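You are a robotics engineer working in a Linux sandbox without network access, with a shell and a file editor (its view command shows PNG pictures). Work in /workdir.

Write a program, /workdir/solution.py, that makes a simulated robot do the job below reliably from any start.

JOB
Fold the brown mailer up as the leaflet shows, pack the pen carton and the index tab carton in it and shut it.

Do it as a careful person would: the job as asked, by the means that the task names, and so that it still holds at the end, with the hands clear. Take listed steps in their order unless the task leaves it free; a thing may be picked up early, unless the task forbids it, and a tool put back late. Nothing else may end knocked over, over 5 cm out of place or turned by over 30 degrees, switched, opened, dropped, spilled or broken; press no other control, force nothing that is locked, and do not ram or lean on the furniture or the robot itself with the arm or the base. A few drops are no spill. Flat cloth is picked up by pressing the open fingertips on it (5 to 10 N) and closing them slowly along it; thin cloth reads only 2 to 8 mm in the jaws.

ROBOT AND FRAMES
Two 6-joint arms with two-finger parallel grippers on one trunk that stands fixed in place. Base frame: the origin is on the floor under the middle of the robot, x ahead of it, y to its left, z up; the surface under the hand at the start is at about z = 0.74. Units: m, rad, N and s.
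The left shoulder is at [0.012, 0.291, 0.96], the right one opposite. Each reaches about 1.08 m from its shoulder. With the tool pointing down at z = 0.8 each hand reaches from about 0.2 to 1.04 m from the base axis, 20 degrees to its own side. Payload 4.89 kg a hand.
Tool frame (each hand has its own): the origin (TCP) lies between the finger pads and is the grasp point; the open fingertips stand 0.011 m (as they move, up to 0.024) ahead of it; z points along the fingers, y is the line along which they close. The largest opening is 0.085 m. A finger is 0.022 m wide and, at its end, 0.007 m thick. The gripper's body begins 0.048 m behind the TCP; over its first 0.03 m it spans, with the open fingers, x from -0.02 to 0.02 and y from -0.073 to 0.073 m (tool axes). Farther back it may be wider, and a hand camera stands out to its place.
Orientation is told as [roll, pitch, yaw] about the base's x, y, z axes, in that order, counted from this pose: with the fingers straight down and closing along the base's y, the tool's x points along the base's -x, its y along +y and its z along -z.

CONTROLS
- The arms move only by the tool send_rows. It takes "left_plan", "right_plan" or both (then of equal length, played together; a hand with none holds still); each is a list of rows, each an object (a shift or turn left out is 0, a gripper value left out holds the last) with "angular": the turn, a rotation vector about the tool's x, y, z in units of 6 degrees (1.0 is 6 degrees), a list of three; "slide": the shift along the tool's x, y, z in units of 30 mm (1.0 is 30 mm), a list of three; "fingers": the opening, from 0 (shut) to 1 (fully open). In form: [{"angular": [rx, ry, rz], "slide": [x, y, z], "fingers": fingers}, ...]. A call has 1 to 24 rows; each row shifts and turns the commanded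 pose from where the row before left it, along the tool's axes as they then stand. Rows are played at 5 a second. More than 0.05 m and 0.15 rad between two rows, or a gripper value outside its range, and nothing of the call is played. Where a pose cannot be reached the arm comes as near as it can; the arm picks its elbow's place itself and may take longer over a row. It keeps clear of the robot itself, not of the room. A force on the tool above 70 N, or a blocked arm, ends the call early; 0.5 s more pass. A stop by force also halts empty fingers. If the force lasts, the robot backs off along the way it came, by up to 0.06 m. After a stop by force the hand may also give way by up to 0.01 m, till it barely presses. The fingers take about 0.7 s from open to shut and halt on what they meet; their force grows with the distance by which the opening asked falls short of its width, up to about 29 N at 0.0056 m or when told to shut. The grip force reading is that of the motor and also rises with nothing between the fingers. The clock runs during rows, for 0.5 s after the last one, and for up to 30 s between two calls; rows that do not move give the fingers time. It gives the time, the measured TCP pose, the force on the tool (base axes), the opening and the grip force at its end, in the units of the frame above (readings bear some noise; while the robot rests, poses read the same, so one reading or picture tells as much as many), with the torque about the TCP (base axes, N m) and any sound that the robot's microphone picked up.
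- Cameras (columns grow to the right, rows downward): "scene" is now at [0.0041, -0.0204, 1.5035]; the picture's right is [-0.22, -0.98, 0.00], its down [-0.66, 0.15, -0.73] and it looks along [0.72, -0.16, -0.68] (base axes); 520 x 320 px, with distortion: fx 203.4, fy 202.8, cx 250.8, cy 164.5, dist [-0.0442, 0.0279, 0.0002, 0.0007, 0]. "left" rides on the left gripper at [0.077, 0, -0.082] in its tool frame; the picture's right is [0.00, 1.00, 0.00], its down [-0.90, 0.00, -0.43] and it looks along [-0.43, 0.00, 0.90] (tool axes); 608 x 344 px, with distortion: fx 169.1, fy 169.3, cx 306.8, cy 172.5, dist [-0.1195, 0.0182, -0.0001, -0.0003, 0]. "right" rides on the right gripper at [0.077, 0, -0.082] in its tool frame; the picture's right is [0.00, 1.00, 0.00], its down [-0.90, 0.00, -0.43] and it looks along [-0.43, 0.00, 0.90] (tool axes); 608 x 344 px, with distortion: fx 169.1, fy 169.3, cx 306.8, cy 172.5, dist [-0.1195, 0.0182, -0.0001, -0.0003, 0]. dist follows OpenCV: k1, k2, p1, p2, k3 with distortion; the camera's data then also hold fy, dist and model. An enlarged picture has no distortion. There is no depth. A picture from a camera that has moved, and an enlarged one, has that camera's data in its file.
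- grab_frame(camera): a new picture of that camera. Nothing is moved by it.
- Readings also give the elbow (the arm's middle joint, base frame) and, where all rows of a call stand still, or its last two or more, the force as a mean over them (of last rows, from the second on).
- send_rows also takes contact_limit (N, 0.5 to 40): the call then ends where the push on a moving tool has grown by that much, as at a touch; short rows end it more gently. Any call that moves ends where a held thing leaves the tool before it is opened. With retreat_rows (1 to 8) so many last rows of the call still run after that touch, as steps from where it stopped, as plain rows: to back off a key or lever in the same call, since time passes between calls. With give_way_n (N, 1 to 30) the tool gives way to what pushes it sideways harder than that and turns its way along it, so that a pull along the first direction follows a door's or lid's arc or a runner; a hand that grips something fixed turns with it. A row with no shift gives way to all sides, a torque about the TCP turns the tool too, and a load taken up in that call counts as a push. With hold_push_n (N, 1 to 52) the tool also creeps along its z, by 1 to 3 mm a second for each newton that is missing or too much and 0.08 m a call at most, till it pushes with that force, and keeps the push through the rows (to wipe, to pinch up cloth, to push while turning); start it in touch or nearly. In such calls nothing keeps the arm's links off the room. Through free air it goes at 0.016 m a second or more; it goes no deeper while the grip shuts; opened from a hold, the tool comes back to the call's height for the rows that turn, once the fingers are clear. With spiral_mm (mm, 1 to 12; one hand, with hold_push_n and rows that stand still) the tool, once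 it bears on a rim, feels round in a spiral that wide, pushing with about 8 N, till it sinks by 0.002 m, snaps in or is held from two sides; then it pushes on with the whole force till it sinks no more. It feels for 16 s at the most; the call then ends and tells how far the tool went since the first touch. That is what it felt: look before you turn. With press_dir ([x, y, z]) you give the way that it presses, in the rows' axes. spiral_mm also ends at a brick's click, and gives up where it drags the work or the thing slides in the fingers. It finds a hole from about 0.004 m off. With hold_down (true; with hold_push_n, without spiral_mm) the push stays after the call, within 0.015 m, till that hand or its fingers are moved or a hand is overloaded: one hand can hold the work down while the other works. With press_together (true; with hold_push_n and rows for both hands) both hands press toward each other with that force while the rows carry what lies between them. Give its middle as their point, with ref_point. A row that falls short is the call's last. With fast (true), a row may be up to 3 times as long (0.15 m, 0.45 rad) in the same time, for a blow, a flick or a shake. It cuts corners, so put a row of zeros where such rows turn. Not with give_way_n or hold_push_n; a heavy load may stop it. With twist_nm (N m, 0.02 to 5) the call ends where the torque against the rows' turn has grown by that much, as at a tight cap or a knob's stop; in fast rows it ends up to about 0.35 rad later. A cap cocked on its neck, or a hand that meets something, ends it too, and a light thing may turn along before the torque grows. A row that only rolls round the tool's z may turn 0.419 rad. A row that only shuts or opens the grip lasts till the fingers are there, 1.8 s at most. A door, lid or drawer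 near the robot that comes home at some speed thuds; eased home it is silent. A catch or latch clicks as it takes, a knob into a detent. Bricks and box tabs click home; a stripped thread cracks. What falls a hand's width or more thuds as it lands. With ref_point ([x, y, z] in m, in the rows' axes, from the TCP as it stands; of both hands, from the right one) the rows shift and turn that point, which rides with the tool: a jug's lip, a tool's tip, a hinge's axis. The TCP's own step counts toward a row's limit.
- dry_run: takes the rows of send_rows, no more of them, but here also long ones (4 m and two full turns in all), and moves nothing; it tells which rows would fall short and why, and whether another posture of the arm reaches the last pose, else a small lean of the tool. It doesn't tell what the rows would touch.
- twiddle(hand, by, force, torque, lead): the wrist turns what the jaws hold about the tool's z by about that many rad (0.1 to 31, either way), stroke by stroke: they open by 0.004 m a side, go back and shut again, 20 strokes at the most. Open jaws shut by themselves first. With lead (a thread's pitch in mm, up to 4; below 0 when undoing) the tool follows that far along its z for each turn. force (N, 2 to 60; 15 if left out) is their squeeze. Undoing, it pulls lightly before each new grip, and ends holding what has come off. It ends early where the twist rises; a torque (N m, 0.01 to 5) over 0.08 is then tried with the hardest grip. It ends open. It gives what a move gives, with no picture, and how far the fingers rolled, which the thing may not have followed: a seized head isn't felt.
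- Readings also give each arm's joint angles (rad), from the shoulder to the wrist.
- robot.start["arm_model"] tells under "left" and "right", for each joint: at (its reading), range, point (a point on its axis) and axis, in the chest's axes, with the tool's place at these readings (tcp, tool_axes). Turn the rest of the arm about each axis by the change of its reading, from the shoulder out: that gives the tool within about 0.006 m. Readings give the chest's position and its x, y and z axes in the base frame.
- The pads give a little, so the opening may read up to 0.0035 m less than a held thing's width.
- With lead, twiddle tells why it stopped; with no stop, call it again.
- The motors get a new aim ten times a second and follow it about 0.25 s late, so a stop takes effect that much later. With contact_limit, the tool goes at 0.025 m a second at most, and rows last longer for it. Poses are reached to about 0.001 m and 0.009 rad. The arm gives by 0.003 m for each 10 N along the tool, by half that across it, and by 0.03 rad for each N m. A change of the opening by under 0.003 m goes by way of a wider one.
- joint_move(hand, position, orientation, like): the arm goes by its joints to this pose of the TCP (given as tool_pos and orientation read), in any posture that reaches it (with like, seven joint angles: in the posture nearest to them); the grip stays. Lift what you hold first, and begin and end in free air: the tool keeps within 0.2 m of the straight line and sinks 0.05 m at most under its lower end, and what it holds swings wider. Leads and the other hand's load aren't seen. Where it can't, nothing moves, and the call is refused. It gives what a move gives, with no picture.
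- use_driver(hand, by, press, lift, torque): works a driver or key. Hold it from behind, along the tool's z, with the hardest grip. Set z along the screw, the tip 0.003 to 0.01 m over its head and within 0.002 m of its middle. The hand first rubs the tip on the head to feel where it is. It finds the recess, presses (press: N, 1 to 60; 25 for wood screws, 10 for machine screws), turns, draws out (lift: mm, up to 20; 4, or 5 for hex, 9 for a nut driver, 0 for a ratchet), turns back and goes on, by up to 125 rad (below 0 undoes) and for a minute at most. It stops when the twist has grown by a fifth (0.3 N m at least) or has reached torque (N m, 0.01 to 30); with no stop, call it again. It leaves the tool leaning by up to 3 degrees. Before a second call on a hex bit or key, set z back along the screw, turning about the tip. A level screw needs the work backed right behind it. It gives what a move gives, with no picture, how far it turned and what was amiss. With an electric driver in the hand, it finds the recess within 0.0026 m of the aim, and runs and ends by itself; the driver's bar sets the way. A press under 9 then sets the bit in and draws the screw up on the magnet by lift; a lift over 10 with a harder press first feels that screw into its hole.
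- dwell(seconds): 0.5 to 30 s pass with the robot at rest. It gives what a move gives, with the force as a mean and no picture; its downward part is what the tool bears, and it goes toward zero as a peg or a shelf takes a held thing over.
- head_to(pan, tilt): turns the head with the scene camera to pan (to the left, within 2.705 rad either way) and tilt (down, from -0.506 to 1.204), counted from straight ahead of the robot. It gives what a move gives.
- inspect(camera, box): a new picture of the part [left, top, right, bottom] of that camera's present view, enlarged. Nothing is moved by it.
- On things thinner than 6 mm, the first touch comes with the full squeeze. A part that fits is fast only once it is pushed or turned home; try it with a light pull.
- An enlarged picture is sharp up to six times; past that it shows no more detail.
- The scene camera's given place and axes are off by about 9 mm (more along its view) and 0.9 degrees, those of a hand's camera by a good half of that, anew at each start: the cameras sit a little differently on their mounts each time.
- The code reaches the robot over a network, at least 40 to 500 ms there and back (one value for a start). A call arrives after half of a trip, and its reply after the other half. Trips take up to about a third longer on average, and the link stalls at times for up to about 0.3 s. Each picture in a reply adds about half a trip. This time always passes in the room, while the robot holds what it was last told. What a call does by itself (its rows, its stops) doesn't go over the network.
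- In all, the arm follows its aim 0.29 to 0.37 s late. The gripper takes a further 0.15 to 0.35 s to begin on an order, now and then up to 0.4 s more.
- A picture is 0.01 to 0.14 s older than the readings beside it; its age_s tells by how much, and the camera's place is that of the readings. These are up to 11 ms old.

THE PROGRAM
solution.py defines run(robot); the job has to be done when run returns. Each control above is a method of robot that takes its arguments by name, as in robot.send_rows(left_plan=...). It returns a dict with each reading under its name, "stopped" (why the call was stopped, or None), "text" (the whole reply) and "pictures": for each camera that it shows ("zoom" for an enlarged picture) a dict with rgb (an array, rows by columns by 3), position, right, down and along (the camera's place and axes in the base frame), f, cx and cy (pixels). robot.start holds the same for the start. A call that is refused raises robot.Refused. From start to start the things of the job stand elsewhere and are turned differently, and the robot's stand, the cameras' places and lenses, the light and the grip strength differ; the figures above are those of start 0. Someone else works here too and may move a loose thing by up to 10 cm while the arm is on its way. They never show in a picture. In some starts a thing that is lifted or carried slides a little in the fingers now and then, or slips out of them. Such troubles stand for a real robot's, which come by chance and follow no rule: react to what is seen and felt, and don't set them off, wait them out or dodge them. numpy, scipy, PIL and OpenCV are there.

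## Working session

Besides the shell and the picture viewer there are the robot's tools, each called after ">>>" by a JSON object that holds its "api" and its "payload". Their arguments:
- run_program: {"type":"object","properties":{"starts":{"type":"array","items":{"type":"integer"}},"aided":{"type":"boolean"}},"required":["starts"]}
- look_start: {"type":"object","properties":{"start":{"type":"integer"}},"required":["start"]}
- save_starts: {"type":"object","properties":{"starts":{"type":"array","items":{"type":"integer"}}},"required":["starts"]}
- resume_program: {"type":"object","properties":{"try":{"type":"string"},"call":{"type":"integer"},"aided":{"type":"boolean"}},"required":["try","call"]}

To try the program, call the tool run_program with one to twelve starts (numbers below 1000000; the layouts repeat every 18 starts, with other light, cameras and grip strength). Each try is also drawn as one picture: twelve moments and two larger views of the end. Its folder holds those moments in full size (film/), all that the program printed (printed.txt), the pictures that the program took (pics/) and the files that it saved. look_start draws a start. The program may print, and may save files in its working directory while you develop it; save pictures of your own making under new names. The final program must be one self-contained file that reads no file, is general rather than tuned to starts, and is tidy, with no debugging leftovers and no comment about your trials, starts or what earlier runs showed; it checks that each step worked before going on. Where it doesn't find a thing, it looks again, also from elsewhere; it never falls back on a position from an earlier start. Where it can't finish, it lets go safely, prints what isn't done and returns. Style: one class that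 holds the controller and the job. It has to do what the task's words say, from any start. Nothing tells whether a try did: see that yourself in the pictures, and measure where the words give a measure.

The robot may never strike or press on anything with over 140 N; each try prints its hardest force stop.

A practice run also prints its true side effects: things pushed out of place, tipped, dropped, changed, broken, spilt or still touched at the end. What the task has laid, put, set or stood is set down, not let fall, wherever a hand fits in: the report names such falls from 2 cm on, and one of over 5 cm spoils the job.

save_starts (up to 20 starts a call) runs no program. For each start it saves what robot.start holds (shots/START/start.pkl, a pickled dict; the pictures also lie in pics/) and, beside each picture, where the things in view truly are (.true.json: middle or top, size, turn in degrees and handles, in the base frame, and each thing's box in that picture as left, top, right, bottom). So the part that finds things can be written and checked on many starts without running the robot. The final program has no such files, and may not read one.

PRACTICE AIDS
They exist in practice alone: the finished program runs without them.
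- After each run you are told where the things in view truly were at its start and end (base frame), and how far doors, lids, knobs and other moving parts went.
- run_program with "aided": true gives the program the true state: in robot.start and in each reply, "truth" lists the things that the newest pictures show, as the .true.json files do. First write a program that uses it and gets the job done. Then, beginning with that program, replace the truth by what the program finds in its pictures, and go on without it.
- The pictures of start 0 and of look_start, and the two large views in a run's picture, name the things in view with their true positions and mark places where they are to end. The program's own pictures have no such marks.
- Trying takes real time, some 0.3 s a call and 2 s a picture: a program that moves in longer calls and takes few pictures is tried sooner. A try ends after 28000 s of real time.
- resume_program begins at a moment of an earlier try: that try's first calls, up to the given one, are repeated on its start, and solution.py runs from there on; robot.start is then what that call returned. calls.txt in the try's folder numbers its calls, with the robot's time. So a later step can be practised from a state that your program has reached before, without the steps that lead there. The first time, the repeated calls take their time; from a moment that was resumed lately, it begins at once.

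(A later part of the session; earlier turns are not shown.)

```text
Stopped: the pen carton can't be picked up. Not done: packing the cartons, folding the lid's flaps, shutting the lid.

start 74: the program ran to its end; ended at 417 s after 214 calls; force stops 0; side effects: none; picture: runs/070_start74/film.png
truly, at the start (base frame, m): brown mailer middle [0.828, -0.207, 0.741], turned 178.0 degrees; pen carton middle [0.671, 0.025, 0.749], turned 74.0 degrees; brown mailer inside top [0.828, -0.211, 0.743], turned 178.0 degrees; index tab carton middle [0.845, 0.051, 0.749], turned -134.0 degrees; figure two block middle [0.67, 0.272, 0.765], turned -84.0 degrees; figure six block middle [0.68, 0.182, 0.765], turned -93.0 degrees; figure three block middle [0.79, 0.157, 0.765], turned -85.0 degrees; word block middle [0.67, 0.382, 0.765], turned -92.0 degrees; grooved post middle [0.9, 0.201, 0.798], turned -180.0 degrees; grooved post middle [0.9, 0.149, 0.798], turned -180.0 degrees; sign foot middle [0.8, 0.38, 0.771], turned -90.0 degrees; post holder middle [0.9, 0.175, 0.755], turned -90.0 degrees; brown mailer right inner wall middle [0.637, -0.202, 0.741], turned to 0.0 degrees (shut 90.0, open 0.0); brown mailer right wall top middle [0.67, -0.203, 0.741], turned to 0.0 degrees (shut 90.0, open 0.0); figure eight block middle [0.665, 0.492, 0.765], turned -95.0 degrees; offer board middle [0.926, 0.4, 0.785], turned -90.0 degrees
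truly, at the end (base frame, m): brown mailer middle [0.664, -0.453, 0.741], turned -90.0 degrees; pen carton middle [0.764, 0.047, 0.749], turned 81.0 degrees; brown mailer inside top [0.668, -0.453, 0.743], turned -90.0 degrees; index tab carton middle [0.845, 0.051, 0.749], turned -134.0 degrees; figure six block middle [0.68, 0.182, 0.765], turned -93.0 degrees; figure three block middle [0.79, 0.157, 0.765], turned -85.0 degrees; figure two block middle [0.67, 0.272, 0.765], turned -84.0 degrees; grooved post middle [0.9, 0.149, 0.798], turned -180.0 degrees; post holder middle [0.9, 0.175, 0.755], turned -90.0 degrees; grooved post middle [0.9, 0.201, 0.798], turned -180.0 degrees; word block middle [0.67, 0.382, 0.765], turned -92.0 degrees; brown mailer left lid wing middle [0.731, -0.349, 0.855], turned to 0.2 degrees (shut 90.0, open 0.0); brown mailer left outer wall middle [0.665, -0.359, 0.772], turned to 89.6 degrees (shut 90.0, open 0.0); brown mailer left wall top middle [0.665, -0.363, 0.803], turned to 79.3 degrees (shut 90.0, open 0.0); sign foot middle [0.8, 0.38, 0.771], turned -90.0 degrees
truly, parts that move: brown mailer right inner wall turns from 90 (shut) to 0 (open) degrees: 0 at the start, 0 to 109.9 on the way, 98 at the end; brown mailer right wall top turns from 90 (shut) to 0 (open) degrees: 0 at the start, 0 to 90.6 on the way, 81.2 at the end; brown mailer lid turns from 90 (shut) to 0 (open) degrees: -0 at the start, -0 to 0.7 on the way, 0.1 at the end; brown mailer back wall turns from 90 (shut) to 0 (open) degrees: -0 at the start, -0 to 146.6 on the way, 83.9 at the end; brown mailer right lid wing turns from 90 (shut) to 0 (open) degrees: 0 at the start, 0 to 0.3 on the way, 0.3 at the end; brown mailer tuck flap turns from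 90 (shut) to 0 (open) degrees: -0 at the start, -0 to -0 on the way, -0 at the end; brown mailer left lid wing turns from 90 (shut) to 0 (open) degrees: 0 at the start, 0 to 0.3 on the way, 0.2 at the end; brown mailer right back ear turns from 90 (shut) to 0 (open) degrees: 0 at the start, -27.9 to 157.5 on the way, 89.5 at the end
Stopped: the right arm doesn't reach. Not done: packing the cartons, folding the lid's flaps, shutting the lid.

start 75: the program ran to its end; ended at 653 s after 372 calls; force stops 0; side effects: none; picture: runs/070_start75/film.png
truly, at the start (base frame, m): brown mailer middle [0.783, -0.368, 0.741], turned -124.0 degrees; pen carton middle [0.744, -0.121, 0.749], turned 89.0 degrees; brown mailer inside top [0.786, -0.37, 0.743], turned -124.0 degrees; index tab carton middle [0.963, -0.04, 0.749], turned 151.0 degrees; figure six block middle [0.73, 0.182, 0.765], turned -93.0 degrees; figure two block middle [0.72, 0.272, 0.765], turned -84.0 degrees; figure three block middle [0.84, 0.157, 0.765], turned -85.0 degrees; brown mailer right front ear middle [0.65, -0.416, 0.741], turned to -0.0 degrees (shut 90.0, open 0.0); brown mailer right inner wall middle [0.676, -0.526, 0.741], turned to 0.0 degrees (shut 90.0, open 0.0); brown mailer right wall top middle [0.694, -0.499, 0.741], turned to 0.0 degrees (shut 90.0, open 0.0); brown mailer right outer wall middle [0.713, -0.471, 0.741], turned to -0.0 degrees (shut 90.0, open 0.0); grooved post middle [0.95, 0.149, 0.798], turned -180.0 degrees; word block middle [0.72, 0.382, 0.765], turned -92.0 degrees; grooved post middle [0.95, 0.201, 0.798], turned -180.0 degrees; brown mailer front wall middle [0.713, -0.321, 0.741], turned to 0.0 degrees (shut 90.0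, open 0.0); post holder middle [0.95, 0.175, 0.755], turned -90.0 degrees
truly, at the end (base frame, m): brown mailer middle [0.7, -0.194, 0.741], turned -90.0 degrees; brown mailer right wall top middle [0.701, -0.284, 0.803], turned to 82.6 degrees (shut 90.0, open 0.0); brown mailer left wall top middle [0.7, -0.103, 0.803], turned to 79.8 degrees (shut 90.0, open 0.0); brown mailer right outer wall middle [0.701, -0.287, 0.772], turned to 89.6 degrees (shut 90.0, open 0.0); brown mailer left outer wall middle [0.7, -0.1, 0.772], turned to 89.6 degrees (shut 90.0, open 0.0); brown mailer right inner wall middle [0.701, -0.28, 0.773], turned to 96.7 degrees (shut 90.0, open 0.0); brown mailer right front ear middle [0.667, -0.284, 0.773], turned to 89.6 degrees (shut 90.0, open 0.0); brown mailer left inner wall middle [0.7, -0.107, 0.774], turned to 99.5 degrees (shut 90.0, open 0.0); brown mailer left front ear middle [0.666, -0.103, 0.773], turned to 89.4 degrees (shut 90.0, open 0.0); brown mailer left lid wing middle [0.703, -0.113, 0.778], turned to 92.9 degrees (shut 90.0, open 0.0); figure six block middle [0.73, 0.182, 0.765], turned -93.0 degrees; figure three block middle [0.84, 0.157, 0.765], turned -85.0 degrees; brown mailer lid middle [0.702, -0.194, 0.8], turned to 92.6 degrees (shut 90.0, open 0.0); brown mailer back wall middle [0.755, -0.193, 0.772], turned to 89.9 degrees (shut 90.0, open 0.0); brown mailer tuck flap middle [0.65, -0.194, 0.771], turned to 86.6 degrees (shut 90.0, open 0.0); brown mailer front wall middle [0.643, -0.194, 0.771], turned to 83.0 degrees (shut 90.0, open 0.0)
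truly, parts that move: brown mailer right front ear turns from 90 (shut) to 0 (open) degrees: -0 at the start, -0 to 155.7 on the way, 89.6 at the end; brown mailer right inner wall turns from 90 (shut) to 0 (open) degrees: 0 at the start, 0 to 100.2 on the way, 96.7 at the end; brown mailer right wall top turns from 90 (shut) to 0 (open) degrees: 0 at the start, 0 to 97.5 on the way, 82.6 at the end; brown mailer right outer wall turns from 90 (shut) to 0 (open) degrees: -0 at the start, -0 to 90.3 on the way, 89.6 at the end; brown mailer front wall turns from 90 (shut) to 0 (open) degrees: 0 at the start, -0.4 to 103.5 on the way, 83 at the end; brown mailer left outer wall turns from 90 (shut) to 0 (open) degrees: -0 at the start, -0 to 90.2 on the way, 89.6 at the end; brown mailer back wall turns from 90 (shut) to 0 (open) degrees: -0 at the start, -0 to 146 on the way, 89.9 at the end; brown mailer left back ear turns from 90 (shut) to 0 (open) degrees: 0 at the start, -26.8 to 165.6 on the way, 89.5 at the end

start 76: the program ran to its end; ended at 577 s after 366 calls; force stops 0; side effects: none; picture: runs/070_start76/film.png
truly, at the start (base frame, m): brown mailer middle [0.796, -0.406, 0.741], turned -74.0 degrees; pen carton middle [0.823, -0.06, 0.749], turned -136.0 degrees; brown mailer inside top [0.8, -0.405, 0.743], turned -74.0 degrees; index tab carton middle [0.941, -0.034, 0.749], turned -101.0 degrees; brown mailer front wall middle [0.715, -0.429, 0.741], turned to -0.0 degrees (shut 90.0, open 0.0); brown mailer left front ear middle [0.685, -0.319, 0.741], turned to -0.0 degrees (shut 90.0, open 0.0); brown mailer right front ear middle [0.748, -0.538, 0.741], turned to -0.0 degrees (shut 90.0, open 0.0); figure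 six block middle [0.78, 0.082, 0.765], turned -93.0 degrees; figure two block middle [0.77, 0.172, 0.765], turned -84.0 degrees; brown mailer left outer wall middle [0.763, -0.286, 0.741], turned to -0.0 degrees (shut 90.0, open 0.0); brown mailer left wall top middle [0.753, -0.254, 0.741], turned to 0.0 degrees (shut 90.0, open 0.0); brown mailer left inner wall middle [0.744, -0.222, 0.741], turned to 0.0 degrees (shut 90.0, open 0.0); brown mailer right outer wall middle [0.83, -0.525, 0.741], turned to -0.0 degrees (shut 90.0, open 0.0); word block middle [0.77, 0.282, 0.765], turned -92.0 degrees; brown mailer right wall top middle [0.84, -0.557, 0.741], turned to 0.0 degrees (shut 90.0, open 0.0); brown mailer back wall middle [0.878, -0.382, 0.741], turned to -0.0 degrees (shut 90.0, open 0.0)
truly, at the end (base frame, m): brown mailer middle [0.744, -0.142, 0.741], turned -91.0 degrees; figure six block middle [0.78, 0.082, 0.765], turned -93.0 degrees; brown mailer left wall top middle [0.746, -0.051, 0.803], turned to 80.5 degrees (shut 90.0, open 0.0); brown mailer right wall top middle [0.742, -0.232, 0.803], turned to 77.5 degrees (shut 90.0, open 0.0); figure two block middle [0.77, 0.172, 0.765], turned -84.0 degrees; brown mailer left outer wall middle [0.746, -0.048, 0.772], turned to 89.6 degrees (shut 90.0, open 0.0); brown mailer right outer wall middle [0.742, -0.235, 0.772], turned to 89.7 degrees (shut 90.0, open 0.0); brown mailer left inner wall middle [0.746, -0.055, 0.774], turned to 98.7 degrees (shut 90.0, open 0.0); brown mailer left front ear middle [0.713, -0.051, 0.772], turned to 89.5 degrees (shut 90.0, open 0.0); brown mailer left lid wing middle [0.746, -0.06, 0.778], turned to 90.5 degrees (shut 90.0, open 0.0); brown mailer right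 inner wall middle [0.742, -0.228, 0.774], turned to 101.7 degrees (shut 90.0, open 0.0); figure three block middle [0.89, 0.057, 0.765], turned -85.0 degrees; brown mailer lid middle [0.744, -0.142, 0.8], turned to 91.2 degrees (shut 90.0, open 0.0); word block middle [0.77, 0.282, 0.765], turned -92.0 degrees; brown mailer tuck flap middle [0.692, -0.14, 0.771], turned to 88.3 degrees (shut 90.0, open 0.0); brown mailer front wall middle [0.688, -0.14, 0.772], turned to 86.1 degrees (shut 90.0, open 0.0)
truly, parts that move: brown mailer front wall turns from 90 (shut) to 0 (open) degrees: -0 at the start, -1.5 to 103.4 on the way, 86.1 at the end; brown mailer left front ear turns from 90 (shut) to 0 (open) degrees: -0 at the start, -0 to 160 on the way, 89.5 at the end; brown mailer right front ear turns from 90 (shut) to 0 (open) degrees: -0 at the start, -0 to 157.4 on the way, 89.5 at the end; brown mailer left outer wall turns from 90 (shut) to 0 (open) degrees: -0 at the start, -0 to 90.4 on the way, 89.6 at the end; brown mailer left wall top turns from 90 (shut) to 0 (open) degrees: 0 at the start, 0 to 87.8 on the way, 80.5 at the end; brown mailer left inner wall turns from 90 (shut) to 0 (open) degrees: 0 at the start, 0 to 108.7 on the way, 98.7 at the end; brown mailer right outer wall turns from 90 (shut) to 0 (open) degrees: -0 at the start, -0 to 90.2 on the way, 89.7 at the end; brown mailer right wall top turns from 90 (shut) to 0 (open) degrees: 0 at the start, 0 to 82.9 on the way, 77.5 at the end

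start 77: the program ran to its end; ended at 757 s after 404 calls; force stops 0; side effects: none; picture: runs/070_start77/film.png
truly, at the start (base frame, m): brown mailer middle [0.814, -0.382, 0.741], turned -82.0 degrees; pen carton middle [0.851, -0.066, 0.749], turned 43.0 degrees; brown mailer inside top [0.818, -0.382, 0.743], turned -82.0 degrees; index tab carton middle [1.039, -0.155, 0.749], turned -86.0 degrees; brown mailer front wall middle [0.73, -0.394, 0.741], turned to 0.0 degrees (shut 90.0, open 0.0); brown mailer right front ear middle [0.747, -0.506, 0.741], turned to -0.0 degrees (shut 90.0, open 0.0); brown mailer left front ear middle [0.715, -0.281, 0.741], turned to -0.0 degrees (shut 90.0, open 0.0); figure six block middle [0.78, 0.082, 0.765], turned -93.0 degrees; figure two block middle [0.77, 0.172, 0.765], turned -84.0 degrees; brown mailer right outer wall middle [0.831, -0.505, 0.741], turned to -0.0 degrees (shut 90.0, open 0.0); brown mailer left outer wall middle [0.796, -0.26, 0.741], turned to -0.0 degrees (shut 90.0, open 0.0); brown mailer right wall top middle [0.836, -0.539, 0.741], turned to 0.0 degrees (shut 90.0, open 0.0); brown mailer left wall top middle [0.792, -0.226, 0.741], turned to 0.0 degrees (shut 90.0, open 0.0); brown mailer right inner wall middle [0.84, -0.572, 0.741], turned to 0.0 degrees (shut 90.0, open 0.0); brown mailer left inner wall middle [0.787, -0.193, 0.741], turned to 0.0 degrees (shut 90.0, open 0.0)
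truly, at the end (base frame, m): brown mailer middle [0.743, -0.135, 0.741], turned -91.0 degrees; figure six block middle [0.78, 0.082, 0.765], turned -93.0 degrees; brown mailer right wall top middle [0.741, -0.225, 0.803], turned to 77.4 degrees (shut 90.0, open 0.0); figure two block middle [0.77, 0.172, 0.765], turned -84.0 degrees; brown mailer left wall top middle [0.745, -0.045, 0.803], turned to 78.3 degrees (shut 90.0, open 0.0); brown mailer right outer wall middle [0.741, -0.228, 0.772], turned to 89.7 degrees (shut 90.0, open 0.0); brown mailer left outer wall middle [0.745, -0.041, 0.772], turned to 89.6 degrees (shut 90.0, open 0.0); brown mailer right inner wall middle [0.741, -0.221, 0.774], turned to 101.8 degrees (shut 90.0, open 0.0); brown mailer right front ear middle [0.707, -0.224, 0.773], turned to 89.5 degrees (shut 90.0, open 0.0); brown mailer left inner wall middle [0.745, -0.049, 0.774], turned to 100.9 degrees (shut 90.0, open 0.0); brown mailer left front ear middle [0.711, -0.044, 0.773], turned to 89.4 degrees (shut 90.0, open 0.0); brown mailer left lid wing middle [0.746, -0.053, 0.778], turned to 89.1 degrees (shut 90.0, open 0.0); figure three block middle [0.89, 0.057, 0.765], turned -85.0 degrees; brown mailer lid middle [0.743, -0.135, 0.8], turned to 91.2 degrees (shut 90.0, open 0.0); word block middle [0.77, 0.282, 0.765], turned -92.0 degrees; brown mailer back wall middle [0.796, -0.136, 0.772], turned to 91.3 degrees (shut 90.0, open 0.0)
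truly, parts that move: brown mailer front wall turns from 90 (shut) to 0 (open) degrees: 0 at the start, -0.2 to 103.5 on the way, 82.8 at the end; brown mailer right front ear turns from 90 (shut) to 0 (open) degrees: -0 at the start, -0.1 to 150.8 on the way, 89.5 at the end; brown mailer left front ear turns from 90 (shut) to 0 (open) degrees: -0 at the start, -0 to 158.2 on the way, 89.4 at the end; brown mailer right outer wall turns from 90 (shut) to 0 (open) degrees: -0 at the start, -0 to 90.2 on the way, 89.7 at the end; brown mailer left outer wall turns from 90 (shut) to 0 (open) degrees: -0 at the start, -0 to 90.3 on the way, 89.6 at the end; brown mailer right wall top turns from 90 (shut) to 0 (open) degrees: 0 at the start, 0 to 81.9 on the way, 77.4 at the end; brown mailer left wall top turns from 90 (shut) to 0 (open) degrees: 0 at the start, 0 to 87.7 on the way, 78.3 at the end; brown mailer right inner wall turns from 90 (shut) to 0 (open) degrees: 0 at the start, 0 to 110.4 on the way, 101.8 at the end

start 78: the program ran to its end; ended at 571 s after 355 calls; force stops 0; side effects: none; picture: runs/070_start78/film.png
truly, at the start (base frame, m): brown mailer middle [0.731, -0.361, 0.741], turned -108.0 degrees; pen carton middle [0.706, 0.004, 0.749], turned 69.0 degrees; brown mailer inside top [0.735, -0.362, 0.743], turned -108.0 degrees; index tab carton middle [0.96, -0.091, 0.749], turned 155.0 degrees; figure six block middle [0.68, 0.182, 0.765], turned -93.0 degrees; brown mailer right front ear middle [0.617, -0.443, 0.741], turned to -0.0 degrees (shut 90.0, open 0.0); brown mailer right inner wall middle [0.672, -0.542, 0.741], turned to 0.0 degrees (shut 90.0, open 0.0); brown mailer right wall top middle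 [0.682, -0.511, 0.741], turned to 0.0 degrees (shut 90.0, open 0.0); brown mailer right outer wall middle [0.692, -0.478, 0.741], turned to -0.0 degrees (shut 90.0, open 0.0); figure two block middle [0.67, 0.272, 0.765], turned -84.0 degrees; figure three block middle [0.79, 0.157, 0.765], turned -85.0 degrees; brown mailer front wall middle [0.651, -0.334, 0.741], turned to 0.0 degrees (shut 90.0, open 0.0); brown mailer right back ear middle [0.775, -0.494, 0.741], turned to 0.0 degrees (shut 90.0, open 0.0); grooved post middle [0.9, 0.149, 0.798], turned -180.0 degrees; grooved post middle [0.9, 0.201, 0.798], turned -180.0 degrees; word block middle [0.67, 0.382, 0.765], turned -92.0 degrees
truly, at the end (base frame, m): brown mailer middle [0.644, -0.241, 0.741], turned -92.0 degrees; brown mailer left wall top middle [0.648, -0.151, 0.803], turned to 79.7 degrees (shut 90.0, open 0.0); brown mailer right wall top middle [0.641, -0.331, 0.803], turned to 83.6 degrees (shut 90.0, open 0.0); brown mailer left outer wall middle [0.648, -0.148, 0.772], turned to 89.6 degrees (shut 90.0, open 0.0); brown mailer right outer wall middle [0.64, -0.335, 0.772], turned to 89.6 degrees (shut 90.0, open 0.0); brown mailer left inner wall middle [0.648, -0.155, 0.774], turned to 99.5 degrees (shut 90.0, open 0.0); brown mailer left lid wing middle [0.648, -0.159, 0.778], turned to 89.1 degrees (shut 90.0, open 0.0); brown mailer left front ear middle [0.614, -0.15, 0.773], turned to 89.4 degrees (shut 90.0, open 0.0); brown mailer right inner wall middle [0.641, -0.327, 0.773], turned to 95.7 degrees (shut 90.0, open 0.0); brown mailer right front ear middle [0.607, -0.33, 0.773], turned to 89.4 degrees (shut 90.0, open 0.0); brown mailer lid middle [0.644, -0.241, 0.8],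 turned to 91.3 degrees (shut 90.0, open 0.0); figure six block middle [0.68, 0.182, 0.765], turned -93.0 degrees; brown mailer tuck flap middle [0.593, -0.239, 0.771], turned to 88.2 degrees (shut 90.0, open 0.0); brown mailer back wall middle [0.697, -0.243, 0.772], turned to 91.3 degrees (shut 90.0, open 0.0); brown mailer front wall middle [0.587, -0.239, 0.771], turned to 83.2 degrees (shut 90.0, open 0.0); figure three block middle [0.79, 0.157, 0.765], turned -85.0 degrees
truly, parts that move: brown mailer right front ear turns from 90 (shut) to 0 (open) degrees: -0 at the start, -0 to 156.7 on the way, 89.4 at the end; brown mailer right inner wall turns from 90 (shut) to 0 (open) degrees: 0 at the start, 0 to 111 on the way, 95.7 at the end; brown mailer right wall top turns from 90 (shut) to 0 (open) degrees: 0 at the start, 0 to 87 on the way, 83.6 at the end; brown mailer right outer wall turns from 90 (shut) to 0 (open) degrees: -0 at the start, -0 to 90.3 on the way, 89.6 at the end; brown mailer front wall turns from 90 (shut) to 0 (open) degrees: 0 at the start, -0.6 to 103.7 on the way, 83.2 at the end; brown mailer right back ear turns from 90 (shut) to 0 (open) degrees: 0 at the start, -27.9 to 159.9 on the way, 89.5 at the end; brown mailer back wall turns from 90 (shut) to 0 (open) degrees: -0 at the start, -0 to 146.7 on the way, 91.3 at the end; brown mailer left back ear turns from 90 (shut) to 0 (open) degrees: 0 at the start, -27.9 to 162.8 on the way, 89.5 at the end

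start 79: the program ran to its end; ended at 715 s after 390 calls; force stops 0; side effects: none; picture: runs/070_start79/film.png
truly, at the start (base frame, m): brown mailer middle [0.734, -0.425, 0.741], turned -121.0 degrees; pen carton middle [0.722, -0.1, 0.749], turned 128.0 degrees; brown mailer inside top [0.738, -0.427, 0.743], turned -121.0 degrees; index tab carton middle [0.894, -0.056, 0.749], turned 4.0 degrees; figure eight block middle [0.665, 0.492, 0.765], turned -95.0 degrees; word block middle [0.67, 0.382, 0.765], turned -92.0 degrees; brown mailer right front ear middle [0.605, -0.48, 0.741], turned to -0.0 degrees (shut 90.0, open 0.0); brown mailer right wall top middle [0.653, -0.561, 0.741], turned to 0.0 degrees (shut 90.0, open 0.0); brown mailer right inner wall middle [0.636, -0.589, 0.741], turned to 0.0 degrees (shut 90.0, open 0.0); brown mailer right outer wall middle [0.671, -0.532, 0.741], turned to -0.0 degrees (shut 90.0, open 0.0); figure two block middle [0.67, 0.272, 0.765], turned -84.0 degrees; sign foot middle [0.8, 0.38, 0.771], turned -90.0 degrees; brown mailer front wall middle [0.662, -0.382, 0.741], turned to 0.0 degrees (shut 90.0, open 0.0); brown mailer right back ear middle [0.747, -0.566, 0.741], turned to 0.0 degrees (shut 90.0, open 0.0); brown mailer back wall middle [0.807, -0.469, 0.741], turned to -0.0 degrees (shut 90.0, open 0.0); brown mailer right lid wing middle [0.824, -0.601, 0.741], turned to 0.0 degrees (shut 90.0, open 0.0)
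truly, at the end (base frame, m): brown mailer middle [0.647, -0.243, 0.741], turned -93.0 degrees; brown mailer right wall top middle [0.642, -0.333, 0.803], turned to 77.8 degrees (shut 90.0, open 0.0); brown mailer left wall top middle [0.651, -0.152, 0.803], turned to 78.5 degrees (shut 90.0, open 0.0); brown mailer right outer wall middle [0.642, -0.336, 0.772], turned to 89.7 degrees (shut 90.0, open 0.0); brown mailer left outer wall middle [0.651, -0.149, 0.772], turned to 89.6 degrees (shut 90.0, open 0.0); brown mailer right inner wall middle [0.642, -0.329, 0.774], turned to 101.4 degrees (shut 90.0, open 0.0); brown mailer left inner wall middle [0.651, -0.156, 0.774], turned to 100.7 degrees (shut 90.0, open 0.0); brown mailer left front ear middle [0.617, -0.151, 0.773], turned to 89.4 degrees (shut 90.0, open 0.0); brown mailer right front ear middle [0.608, -0.331, 0.773], turned to 89.5 degrees (shut 90.0, open 0.0); brown mailer left lid wing middle [0.651, -0.161, 0.778], turned to 90.3 degrees (shut 90.0, open 0.0); brown mailer lid middle [0.647, -0.243, 0.8], turned to 91.2 degrees (shut 90.0, open 0.0); figure six block middle [0.68, 0.182, 0.765], turned -93.0 degrees; brown mailer back wall middle [0.7, -0.245, 0.772], turned to 91.2 degrees (shut 90.0, open 0.0); brown mailer tuck flap middle [0.595, -0.24, 0.771], turned to 88.2 degrees (shut 90.0, open 0.0); brown mailer front wall middle [0.589, -0.24, 0.771], turned to 83.0 degrees (shut 90.0, open 0.0); figure three block middle [0.79, 0.157, 0.765], turned -85.0 degrees
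truly, parts that move: brown mailer right front ear turns from 90 (shut) to 0 (open) degrees: -0 at the start, -0 to 157.7 on the way, 89.5 at the end; brown mailer right wall top turns from 90 (shut) to 0 (open) degrees: 0 at the start, 0 to 83.2 on the way, 77.8 at the end; brown mailer right inner wall turns from 90 (shut) to 0 (open) degrees: 0 at the start, 0 to 110.6 on the way, 101.4 at the end; brown mailer right outer wall turns from 90 (shut) to 0 (open) degrees: -0 at the start, -0 to 90.3 on the way, 89.7 at the end; brown mailer front wall turns from 90 (shut) to 0 (open) degrees: 0 at the start, -0.5 to 103 on the way, 83 at the end; brown mailer right back ear turns from 90 (shut) to 0 (open) degrees: 0 at the start, -35.4 to 163.9 on the way, 89.5 at the end; brown mailer back wall turns from 90 (shut) to 0 (open) degrees: -0 at the start, -0.3 to 148.7 on the way, 91.2 at the end; brown mailer right lid wing turns from 90 (shut) to 0 (open) degrees: 0 at the start, -0.2 to 172 on the way, 89.3 at the end

start 80: the program ran to its end; ended at 591 s after 356 calls; force stops 0; side effects: none; picture: runs/070_start80/film.png
truly, at the start (base frame, m): brown mailer middle [0.789, -0.335, 0.741], turned -180.0 degrees; pen carton middle [0.721, -0.124, 0.749], turned -80.0 degrees; brown mailer inside top [0.789, -0.339, 0.743], turned -180.0 degrees; index tab carton middle [0.902, -0.12, 0.749], turned -4.0 degrees; figure six block middle [0.68, 0.132, 0.765], turned -93.0 degrees; figure three block middle [0.79, 0.107, 0.765], turned -85.0 degrees; figure two block middle [0.67, 0.222, 0.765], turned -84.0 degrees; brown mailer right back ear middle [0.675, -0.418, 0.741], turned to 0.0 degrees (shut 90.0, open 0.0); brown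 mailer right inner wall middle [0.598, -0.335, 0.741], turned to -0.0 degrees (shut 90.0, open 0.0); brown mailer right wall top middle [0.631, -0.335, 0.741], turned to -0.0 degrees (shut 90.0, open 0.0); brown mailer right lid wing middle [0.685, -0.503, 0.741], turned to 0.0 degrees (shut 90.0, open 0.0); grooved post middle [0.9, 0.099, 0.798], turned -180.0 degrees; brown mailer right outer wall middle [0.665, -0.335, 0.741], turned to -0.0 degrees (shut 90.0, open 0.0); grooved post middle [0.9, 0.151, 0.798], turned -180.0 degrees; brown mailer back wall middle [0.789, -0.42, 0.741], turned to -0.0 degrees (shut 90.0, open 0.0); brown mailer right front ear middle [0.675, -0.252, 0.741], turned to -0.0 degrees (shut 90.0, open 0.0)
truly, at the end (base frame, m): brown mailer middle [0.647, -0.239, 0.741], turned -92.0 degrees; brown mailer left wall top middle [0.65, -0.149, 0.803], turned to 78.2 degrees (shut 90.0, open 0.0); brown mailer right wall top middle [0.644, -0.329, 0.803], turned to 80.9 degrees (shut 90.0, open 0.0); brown mailer left outer wall middle [0.65, -0.146, 0.772], turned to 89.7 degrees (shut 90.0, open 0.0); brown mailer right outer wall middle [0.643, -0.332, 0.772], turned to 89.6 degrees (shut 90.0, open 0.0); brown mailer left inner wall middle [0.649, -0.153, 0.774], turned to 101.0 degrees (shut 90.0, open 0.0); brown mailer right inner wall middle [0.644, -0.325, 0.774], turned to 98.4 degrees (shut 90.0, open 0.0); brown mailer left front ear middle [0.616, -0.148, 0.773], turned to 89.4 degrees (shut 90.0, open 0.0); brown mailer left lid wing middle [0.65, -0.157, 0.778], turned to 90.6 degrees (shut 90.0, open 0.0); brown mailer right front ear middle [0.61, -0.328, 0.773], turned to 89.4 degrees (shut 90.0, open 0.0); figure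 six block middle [0.68, 0.132, 0.765], turned -93.0 degrees; figure three block middle [0.79, 0.107, 0.765], turned -85.0 degrees; brown mailer lid middle [0.647, -0.239, 0.8], turned to 91.2 degrees (shut 90.0, open 0.0); brown mailer tuck flap middle [0.595, -0.237, 0.771], turned to 88.2 degrees (shut 90.0, open 0.0); brown mailer back wall middle [0.7, -0.241, 0.772], turned to 91.3 degrees (shut 90.0, open 0.0); brown mailer front wall middle [0.589, -0.237, 0.771], turned to 82.9 degrees (shut 90.0, open 0.0)
truly, parts that move: brown mailer right back ear turns from 90 (shut) to 0 (open) degrees: 0 at the start, -26.3 to 159.3 on the way, 89.5 at the end; brown mailer right inner wall turns from 90 (shut) to 0 (open) degrees: -0 at the start, -0 to 109.1 on the way, 98.4 at the end; brown mailer right wall top turns from 90 (shut) to 0 (open) degrees: -0 at the start, -0 to 89.2 on the way, 80.9 at the end; brown mailer right lid wing turns from 90 (shut) to 0 (open) degrees: 0 at the start, -0.6 to 172 on the way, 89.6 at the end; brown mailer right outer wall turns from 90 (shut) to 0 (open) degrees: -0 at the start, -0 to 90.3 on the way, 89.6 at the end; brown mailer back wall turns from 90 (shut) to 0 (open) degrees: -0 at the start, -0 to 145.8 on the way, 91.3 at the end; brown mailer right front ear turns from 90 (shut) to 0 (open) degrees: -0 at the start, -0 to 147.2 on the way, 89.4 at the end; brown mailer left outer wall turns from 90 (shut) to 0 (open) degrees: -0 at the start, -0 to 90.4 on the way, 89.7 at the end

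start 81: the program ran to its end; ended at 647 s after 376 calls; force stops 0; side effects: none; picture: runs/070_start81/film.png
truly, at the start (base frame, m): brown mailer middle [0.771, -0.453, 0.741], turned -67.0 degrees; pen carton middle [0.667, -0.097, 0.749], turned 83.0 degrees; brown mailer inside top [0.775, -0.452, 0.743], turned -67.0 degrees; index tab carton middle [0.771, -0.098, 0.749], turned 117.0 degrees; figure six block middle [0.68, 0.082, 0.765], turned -93.0 degrees; figure three block middle [0.79, 0.057, 0.765], turned -85.0 degrees; figure two block middle [0.67, 0.172, 0.765], turned -84.0 degrees; grooved post middle [0.9, 0.049, 0.798], turned -180.0 degrees; grooved post middle [0.9, 0.101, 0.798], turned -180.0 degrees; post holder middle [0.9, 0.075, 0.755], turned -90.0 degrees; word block middle [0.67, 0.282, 0.765], turned -92.0 degrees; brown mailer left inner wall middle [0.696, -0.278, 0.741], turned to 0.0 degrees (shut 90.0, open 0.0); brown mailer left wall top middle [0.709, -0.308, 0.741], turned to 0.0 degrees (shut 90.0, open 0.0); sign foot middle [0.8, 0.28, 0.771], turned -90.0 degrees; brown mailer left front ear middle [0.65, -0.382, 0.741], turned to -0.0 degrees (shut 90.0, open 0.0); brown mailer left outer wall middle [0.722, -0.339, 0.741], turned to -0.0 degrees (shut 90.0, open 0.0)
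truly, at the end (base frame, m): brown mailer right wall top middle [0.643, -0.33, 0.803], turned to 79.9 degrees (shut 90.0, open 0.0); brown mailer left wall top middle [0.65, -0.15, 0.803], turned to 78.6 degrees (shut 90.0, open 0.0); figure six block middle [0.68, 0.082, 0.765], turned -93.0 degrees; brown mailer right outer wall middle [0.643, -0.333, 0.772], turned to 89.6 degrees (shut 90.0, open 0.0); brown mailer left outer wall middle [0.65, -0.147, 0.772], turned to 89.6 degrees (shut 90.0, open 0.0); brown mailer right inner wall middle [0.643, -0.326, 0.774], turned to 99.3 degrees (shut 90.0, open 0.0); brown mailer left inner wall middle [0.649, -0.154, 0.774], turned to 100.6 degrees (shut 90.0, open 0.0); brown mailer left front ear middle [0.618, -0.149, 0.772], turned to 89.5 degrees (shut 90.0, open 0.0); brown mailer left lid wing middle [0.65, -0.159, 0.778], turned to 92.2 degrees (shut 90.0, open 0.0); figure three block middle [0.79, 0.057, 0.765], turned -85.0 degrees; brown mailer lid middle [0.647, -0.24, 0.8], turned to 91.2 degrees (shut 90.0, open 0.0); figure two block middle [0.67, 0.172, 0.765], turned -84.0 degrees; brown mailer back wall middle [0.7, -0.242, 0.772], turned to 91.3 degrees (shut 90.0, open 0.0); brown mailer tuck flap middle [0.595, -0.238, 0.771], turned to 88.3 degrees (shut 90.0, open 0.0); brown mailer front wall middle [0.591, -0.238, 0.772], turned to 86.7 degrees (shut 90.0, open 0.0); grooved post middle [0.9, 0.049, 0.798], turned -180.0 degrees
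truly, parts that move: brown mailer left inner wall turns from 90 (shut) to 0 (open) degrees: 0 at the start, 0 to 110 on the way, 100.6 at the end; brown mailer left wall top turns from 90 (shut) to 0 (open) degrees: 0 at the start, 0 to 90.6 on the way, 78.6 at the end; brown mailer left front ear turns from 90 (shut) to 0 (open) degrees: -0 at the start, -0 to 155.2 on the way, 89.5 at the end; brown mailer left outer wall turns from 90 (shut) to 0 (open) degrees: -0 at the start, -0 to 90.4 on the way, 89.6 at the end; brown mailer left back ear turns from 90 (shut) to 0 (open) degrees: 0 at the start, -33.5 to 162.4 on the way, 90.7 at the end; brown mailer left lid wing turns from 90 (shut) to 0 (open) degrees: 0 at the start, 0 to 172 on the way, 92.2 at the end; brown mailer back wall turns from 90 (shut) to 0 (open) degrees: -0 at the start, -0 to 148.3 on the way, 91.3 at the end; brown mailer lid turns from 90 (shut) to 0 (open) degrees: -0 at the start, -2.2 to 91.3 on the way, 91.2 at the end

start 82: the program ran to its end; ended at 575 s after 365 calls; force stops 0; side effects: none; picture: runs/070_start82/film.png
truly, at the start (base frame, m): brown mailer middle [0.781, -0.334, 0.741], turned -85.0 degrees; pen carton middle [0.694, -0.056, 0.749], turned -141.0 degrees; brown mailer inside top [0.785, -0.333, 0.743], turned -85.0 degrees; index tab carton middle [0.869, -0.022, 0.749], turned -90.0 degrees; figure six block middle [0.68, 0.132, 0.765], turned -93.0 degrees; figure three block middle [0.79, 0.107, 0.765], turned -85.0 degrees; figure two block middle [0.67, 0.222, 0.765], turned -84.0 degrees; brown mailer right front ear middle [0.707, -0.454, 0.741], turned to -0.0 degrees (shut 90.0, open 0.0); brown mailer front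 wall middle [0.697, -0.34, 0.741], turned to 0.0 degrees (shut 90.0, open 0.0); grooved post middle [0.9, 0.099, 0.798], turned -180.0 degrees; grooved post middle [0.9, 0.151, 0.798], turned -180.0 degrees; brown mailer right outer wall middle [0.79, -0.457, 0.741], turned to -0.0 degrees (shut 90.0, open 0.0); brown mailer right wall top middle [0.793, -0.491, 0.741], turned to 0.0 degrees (shut 90.0, open 0.0); brown mailer left inner wall middle [0.765, -0.143, 0.741], turned to 0.0 degrees (shut 90.0, open 0.0); word block middle [0.67, 0.332, 0.765], turned -92.0 degrees; brown mailer right inner wall middle [0.796, -0.524, 0.741], turned to 0.0 degrees (shut 90.0, open 0.0)
truly, at the end (base frame, m): brown mailer middle [0.643, -0.242, 0.741], turned -91.0 degrees; brown mailer left wall top middle [0.644, -0.152, 0.803], turned to 79.0 degrees (shut 90.0, open 0.0); brown mailer right wall top middle [0.641, -0.333, 0.803], turned to 82.5 degrees (shut 90.0, open 0.0); brown mailer left outer wall middle [0.644, -0.149, 0.772], turned to 89.6 degrees (shut 90.0, open 0.0); brown mailer right outer wall middle [0.641, -0.336, 0.772], turned to 89.6 degrees (shut 90.0, open 0.0); brown mailer left inner wall middle [0.644, -0.156, 0.774], turned to 100.2 degrees (shut 90.0, open 0.0); brown mailer left front ear middle [0.612, -0.152, 0.772], turned to 89.4 degrees (shut 90.0, open 0.0); brown mailer right inner wall middle [0.641, -0.329, 0.773], turned to 96.8 degrees (shut 90.0, open 0.0); brown mailer left lid wing middle [0.648, -0.161, 0.778], turned to 91.7 degrees (shut 90.0, open 0.0); figure six block middle [0.68, 0.132, 0.765], turned -93.0 degrees; brown mailer lid middle [0.646, -0.243, 0.8], turned to 93.9 degrees (shut 90.0, open 0.0); figure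 three block middle [0.79, 0.107, 0.765], turned -85.0 degrees; brown mailer tuck flap middle [0.592, -0.241, 0.771], turned to 85.3 degrees (shut 90.0, open 0.0); brown mailer front wall middle [0.586, -0.241, 0.772], turned to 85.4 degrees (shut 90.0, open 0.0); brown mailer back wall middle [0.697, -0.244, 0.772], turned to 88.6 degrees (shut 90.0, open 0.0); figure two block middle [0.67, 0.222, 0.765], turned -84.0 degrees
truly, parts that move: brown mailer right front ear turns from 90 (shut) to 0 (open) degrees: -0 at the start, -0 to 153 on the way, 89.4 at the end; brown mailer front wall turns from 90 (shut) to 0 (open) degrees: 0 at the start, -0.7 to 103.3 on the way, 85.4 at the end; brown mailer right outer wall turns from 90 (shut) to 0 (open) degrees: -0 at the start, -0 to 90.2 on the way, 89.6 at the end; brown mailer right wall top turns from 90 (shut) to 0 (open) degrees: 0 at the start, 0 to 85.4 on the way, 82.5 at the end; brown mailer left inner wall turns from 90 (shut) to 0 (open) degrees: 0 at the start, 0 to 109.6 on the way, 100.2 at the end; brown mailer right inner wall turns from 90 (shut) to 0 (open) degrees: 0 at the start, 0 to 110.9 on the way, 96.8 at the end; brown mailer back wall turns from 90 (shut) to 0 (open) degrees: -0 at the start, -0.1 to 146.8 on the way, 88.6 at the end; brown mailer right back ear turns from 90 (shut) to 0 (open) degrees: 0 at the start, -27.9 to 158.1 on the way, 89.5 at the end
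```

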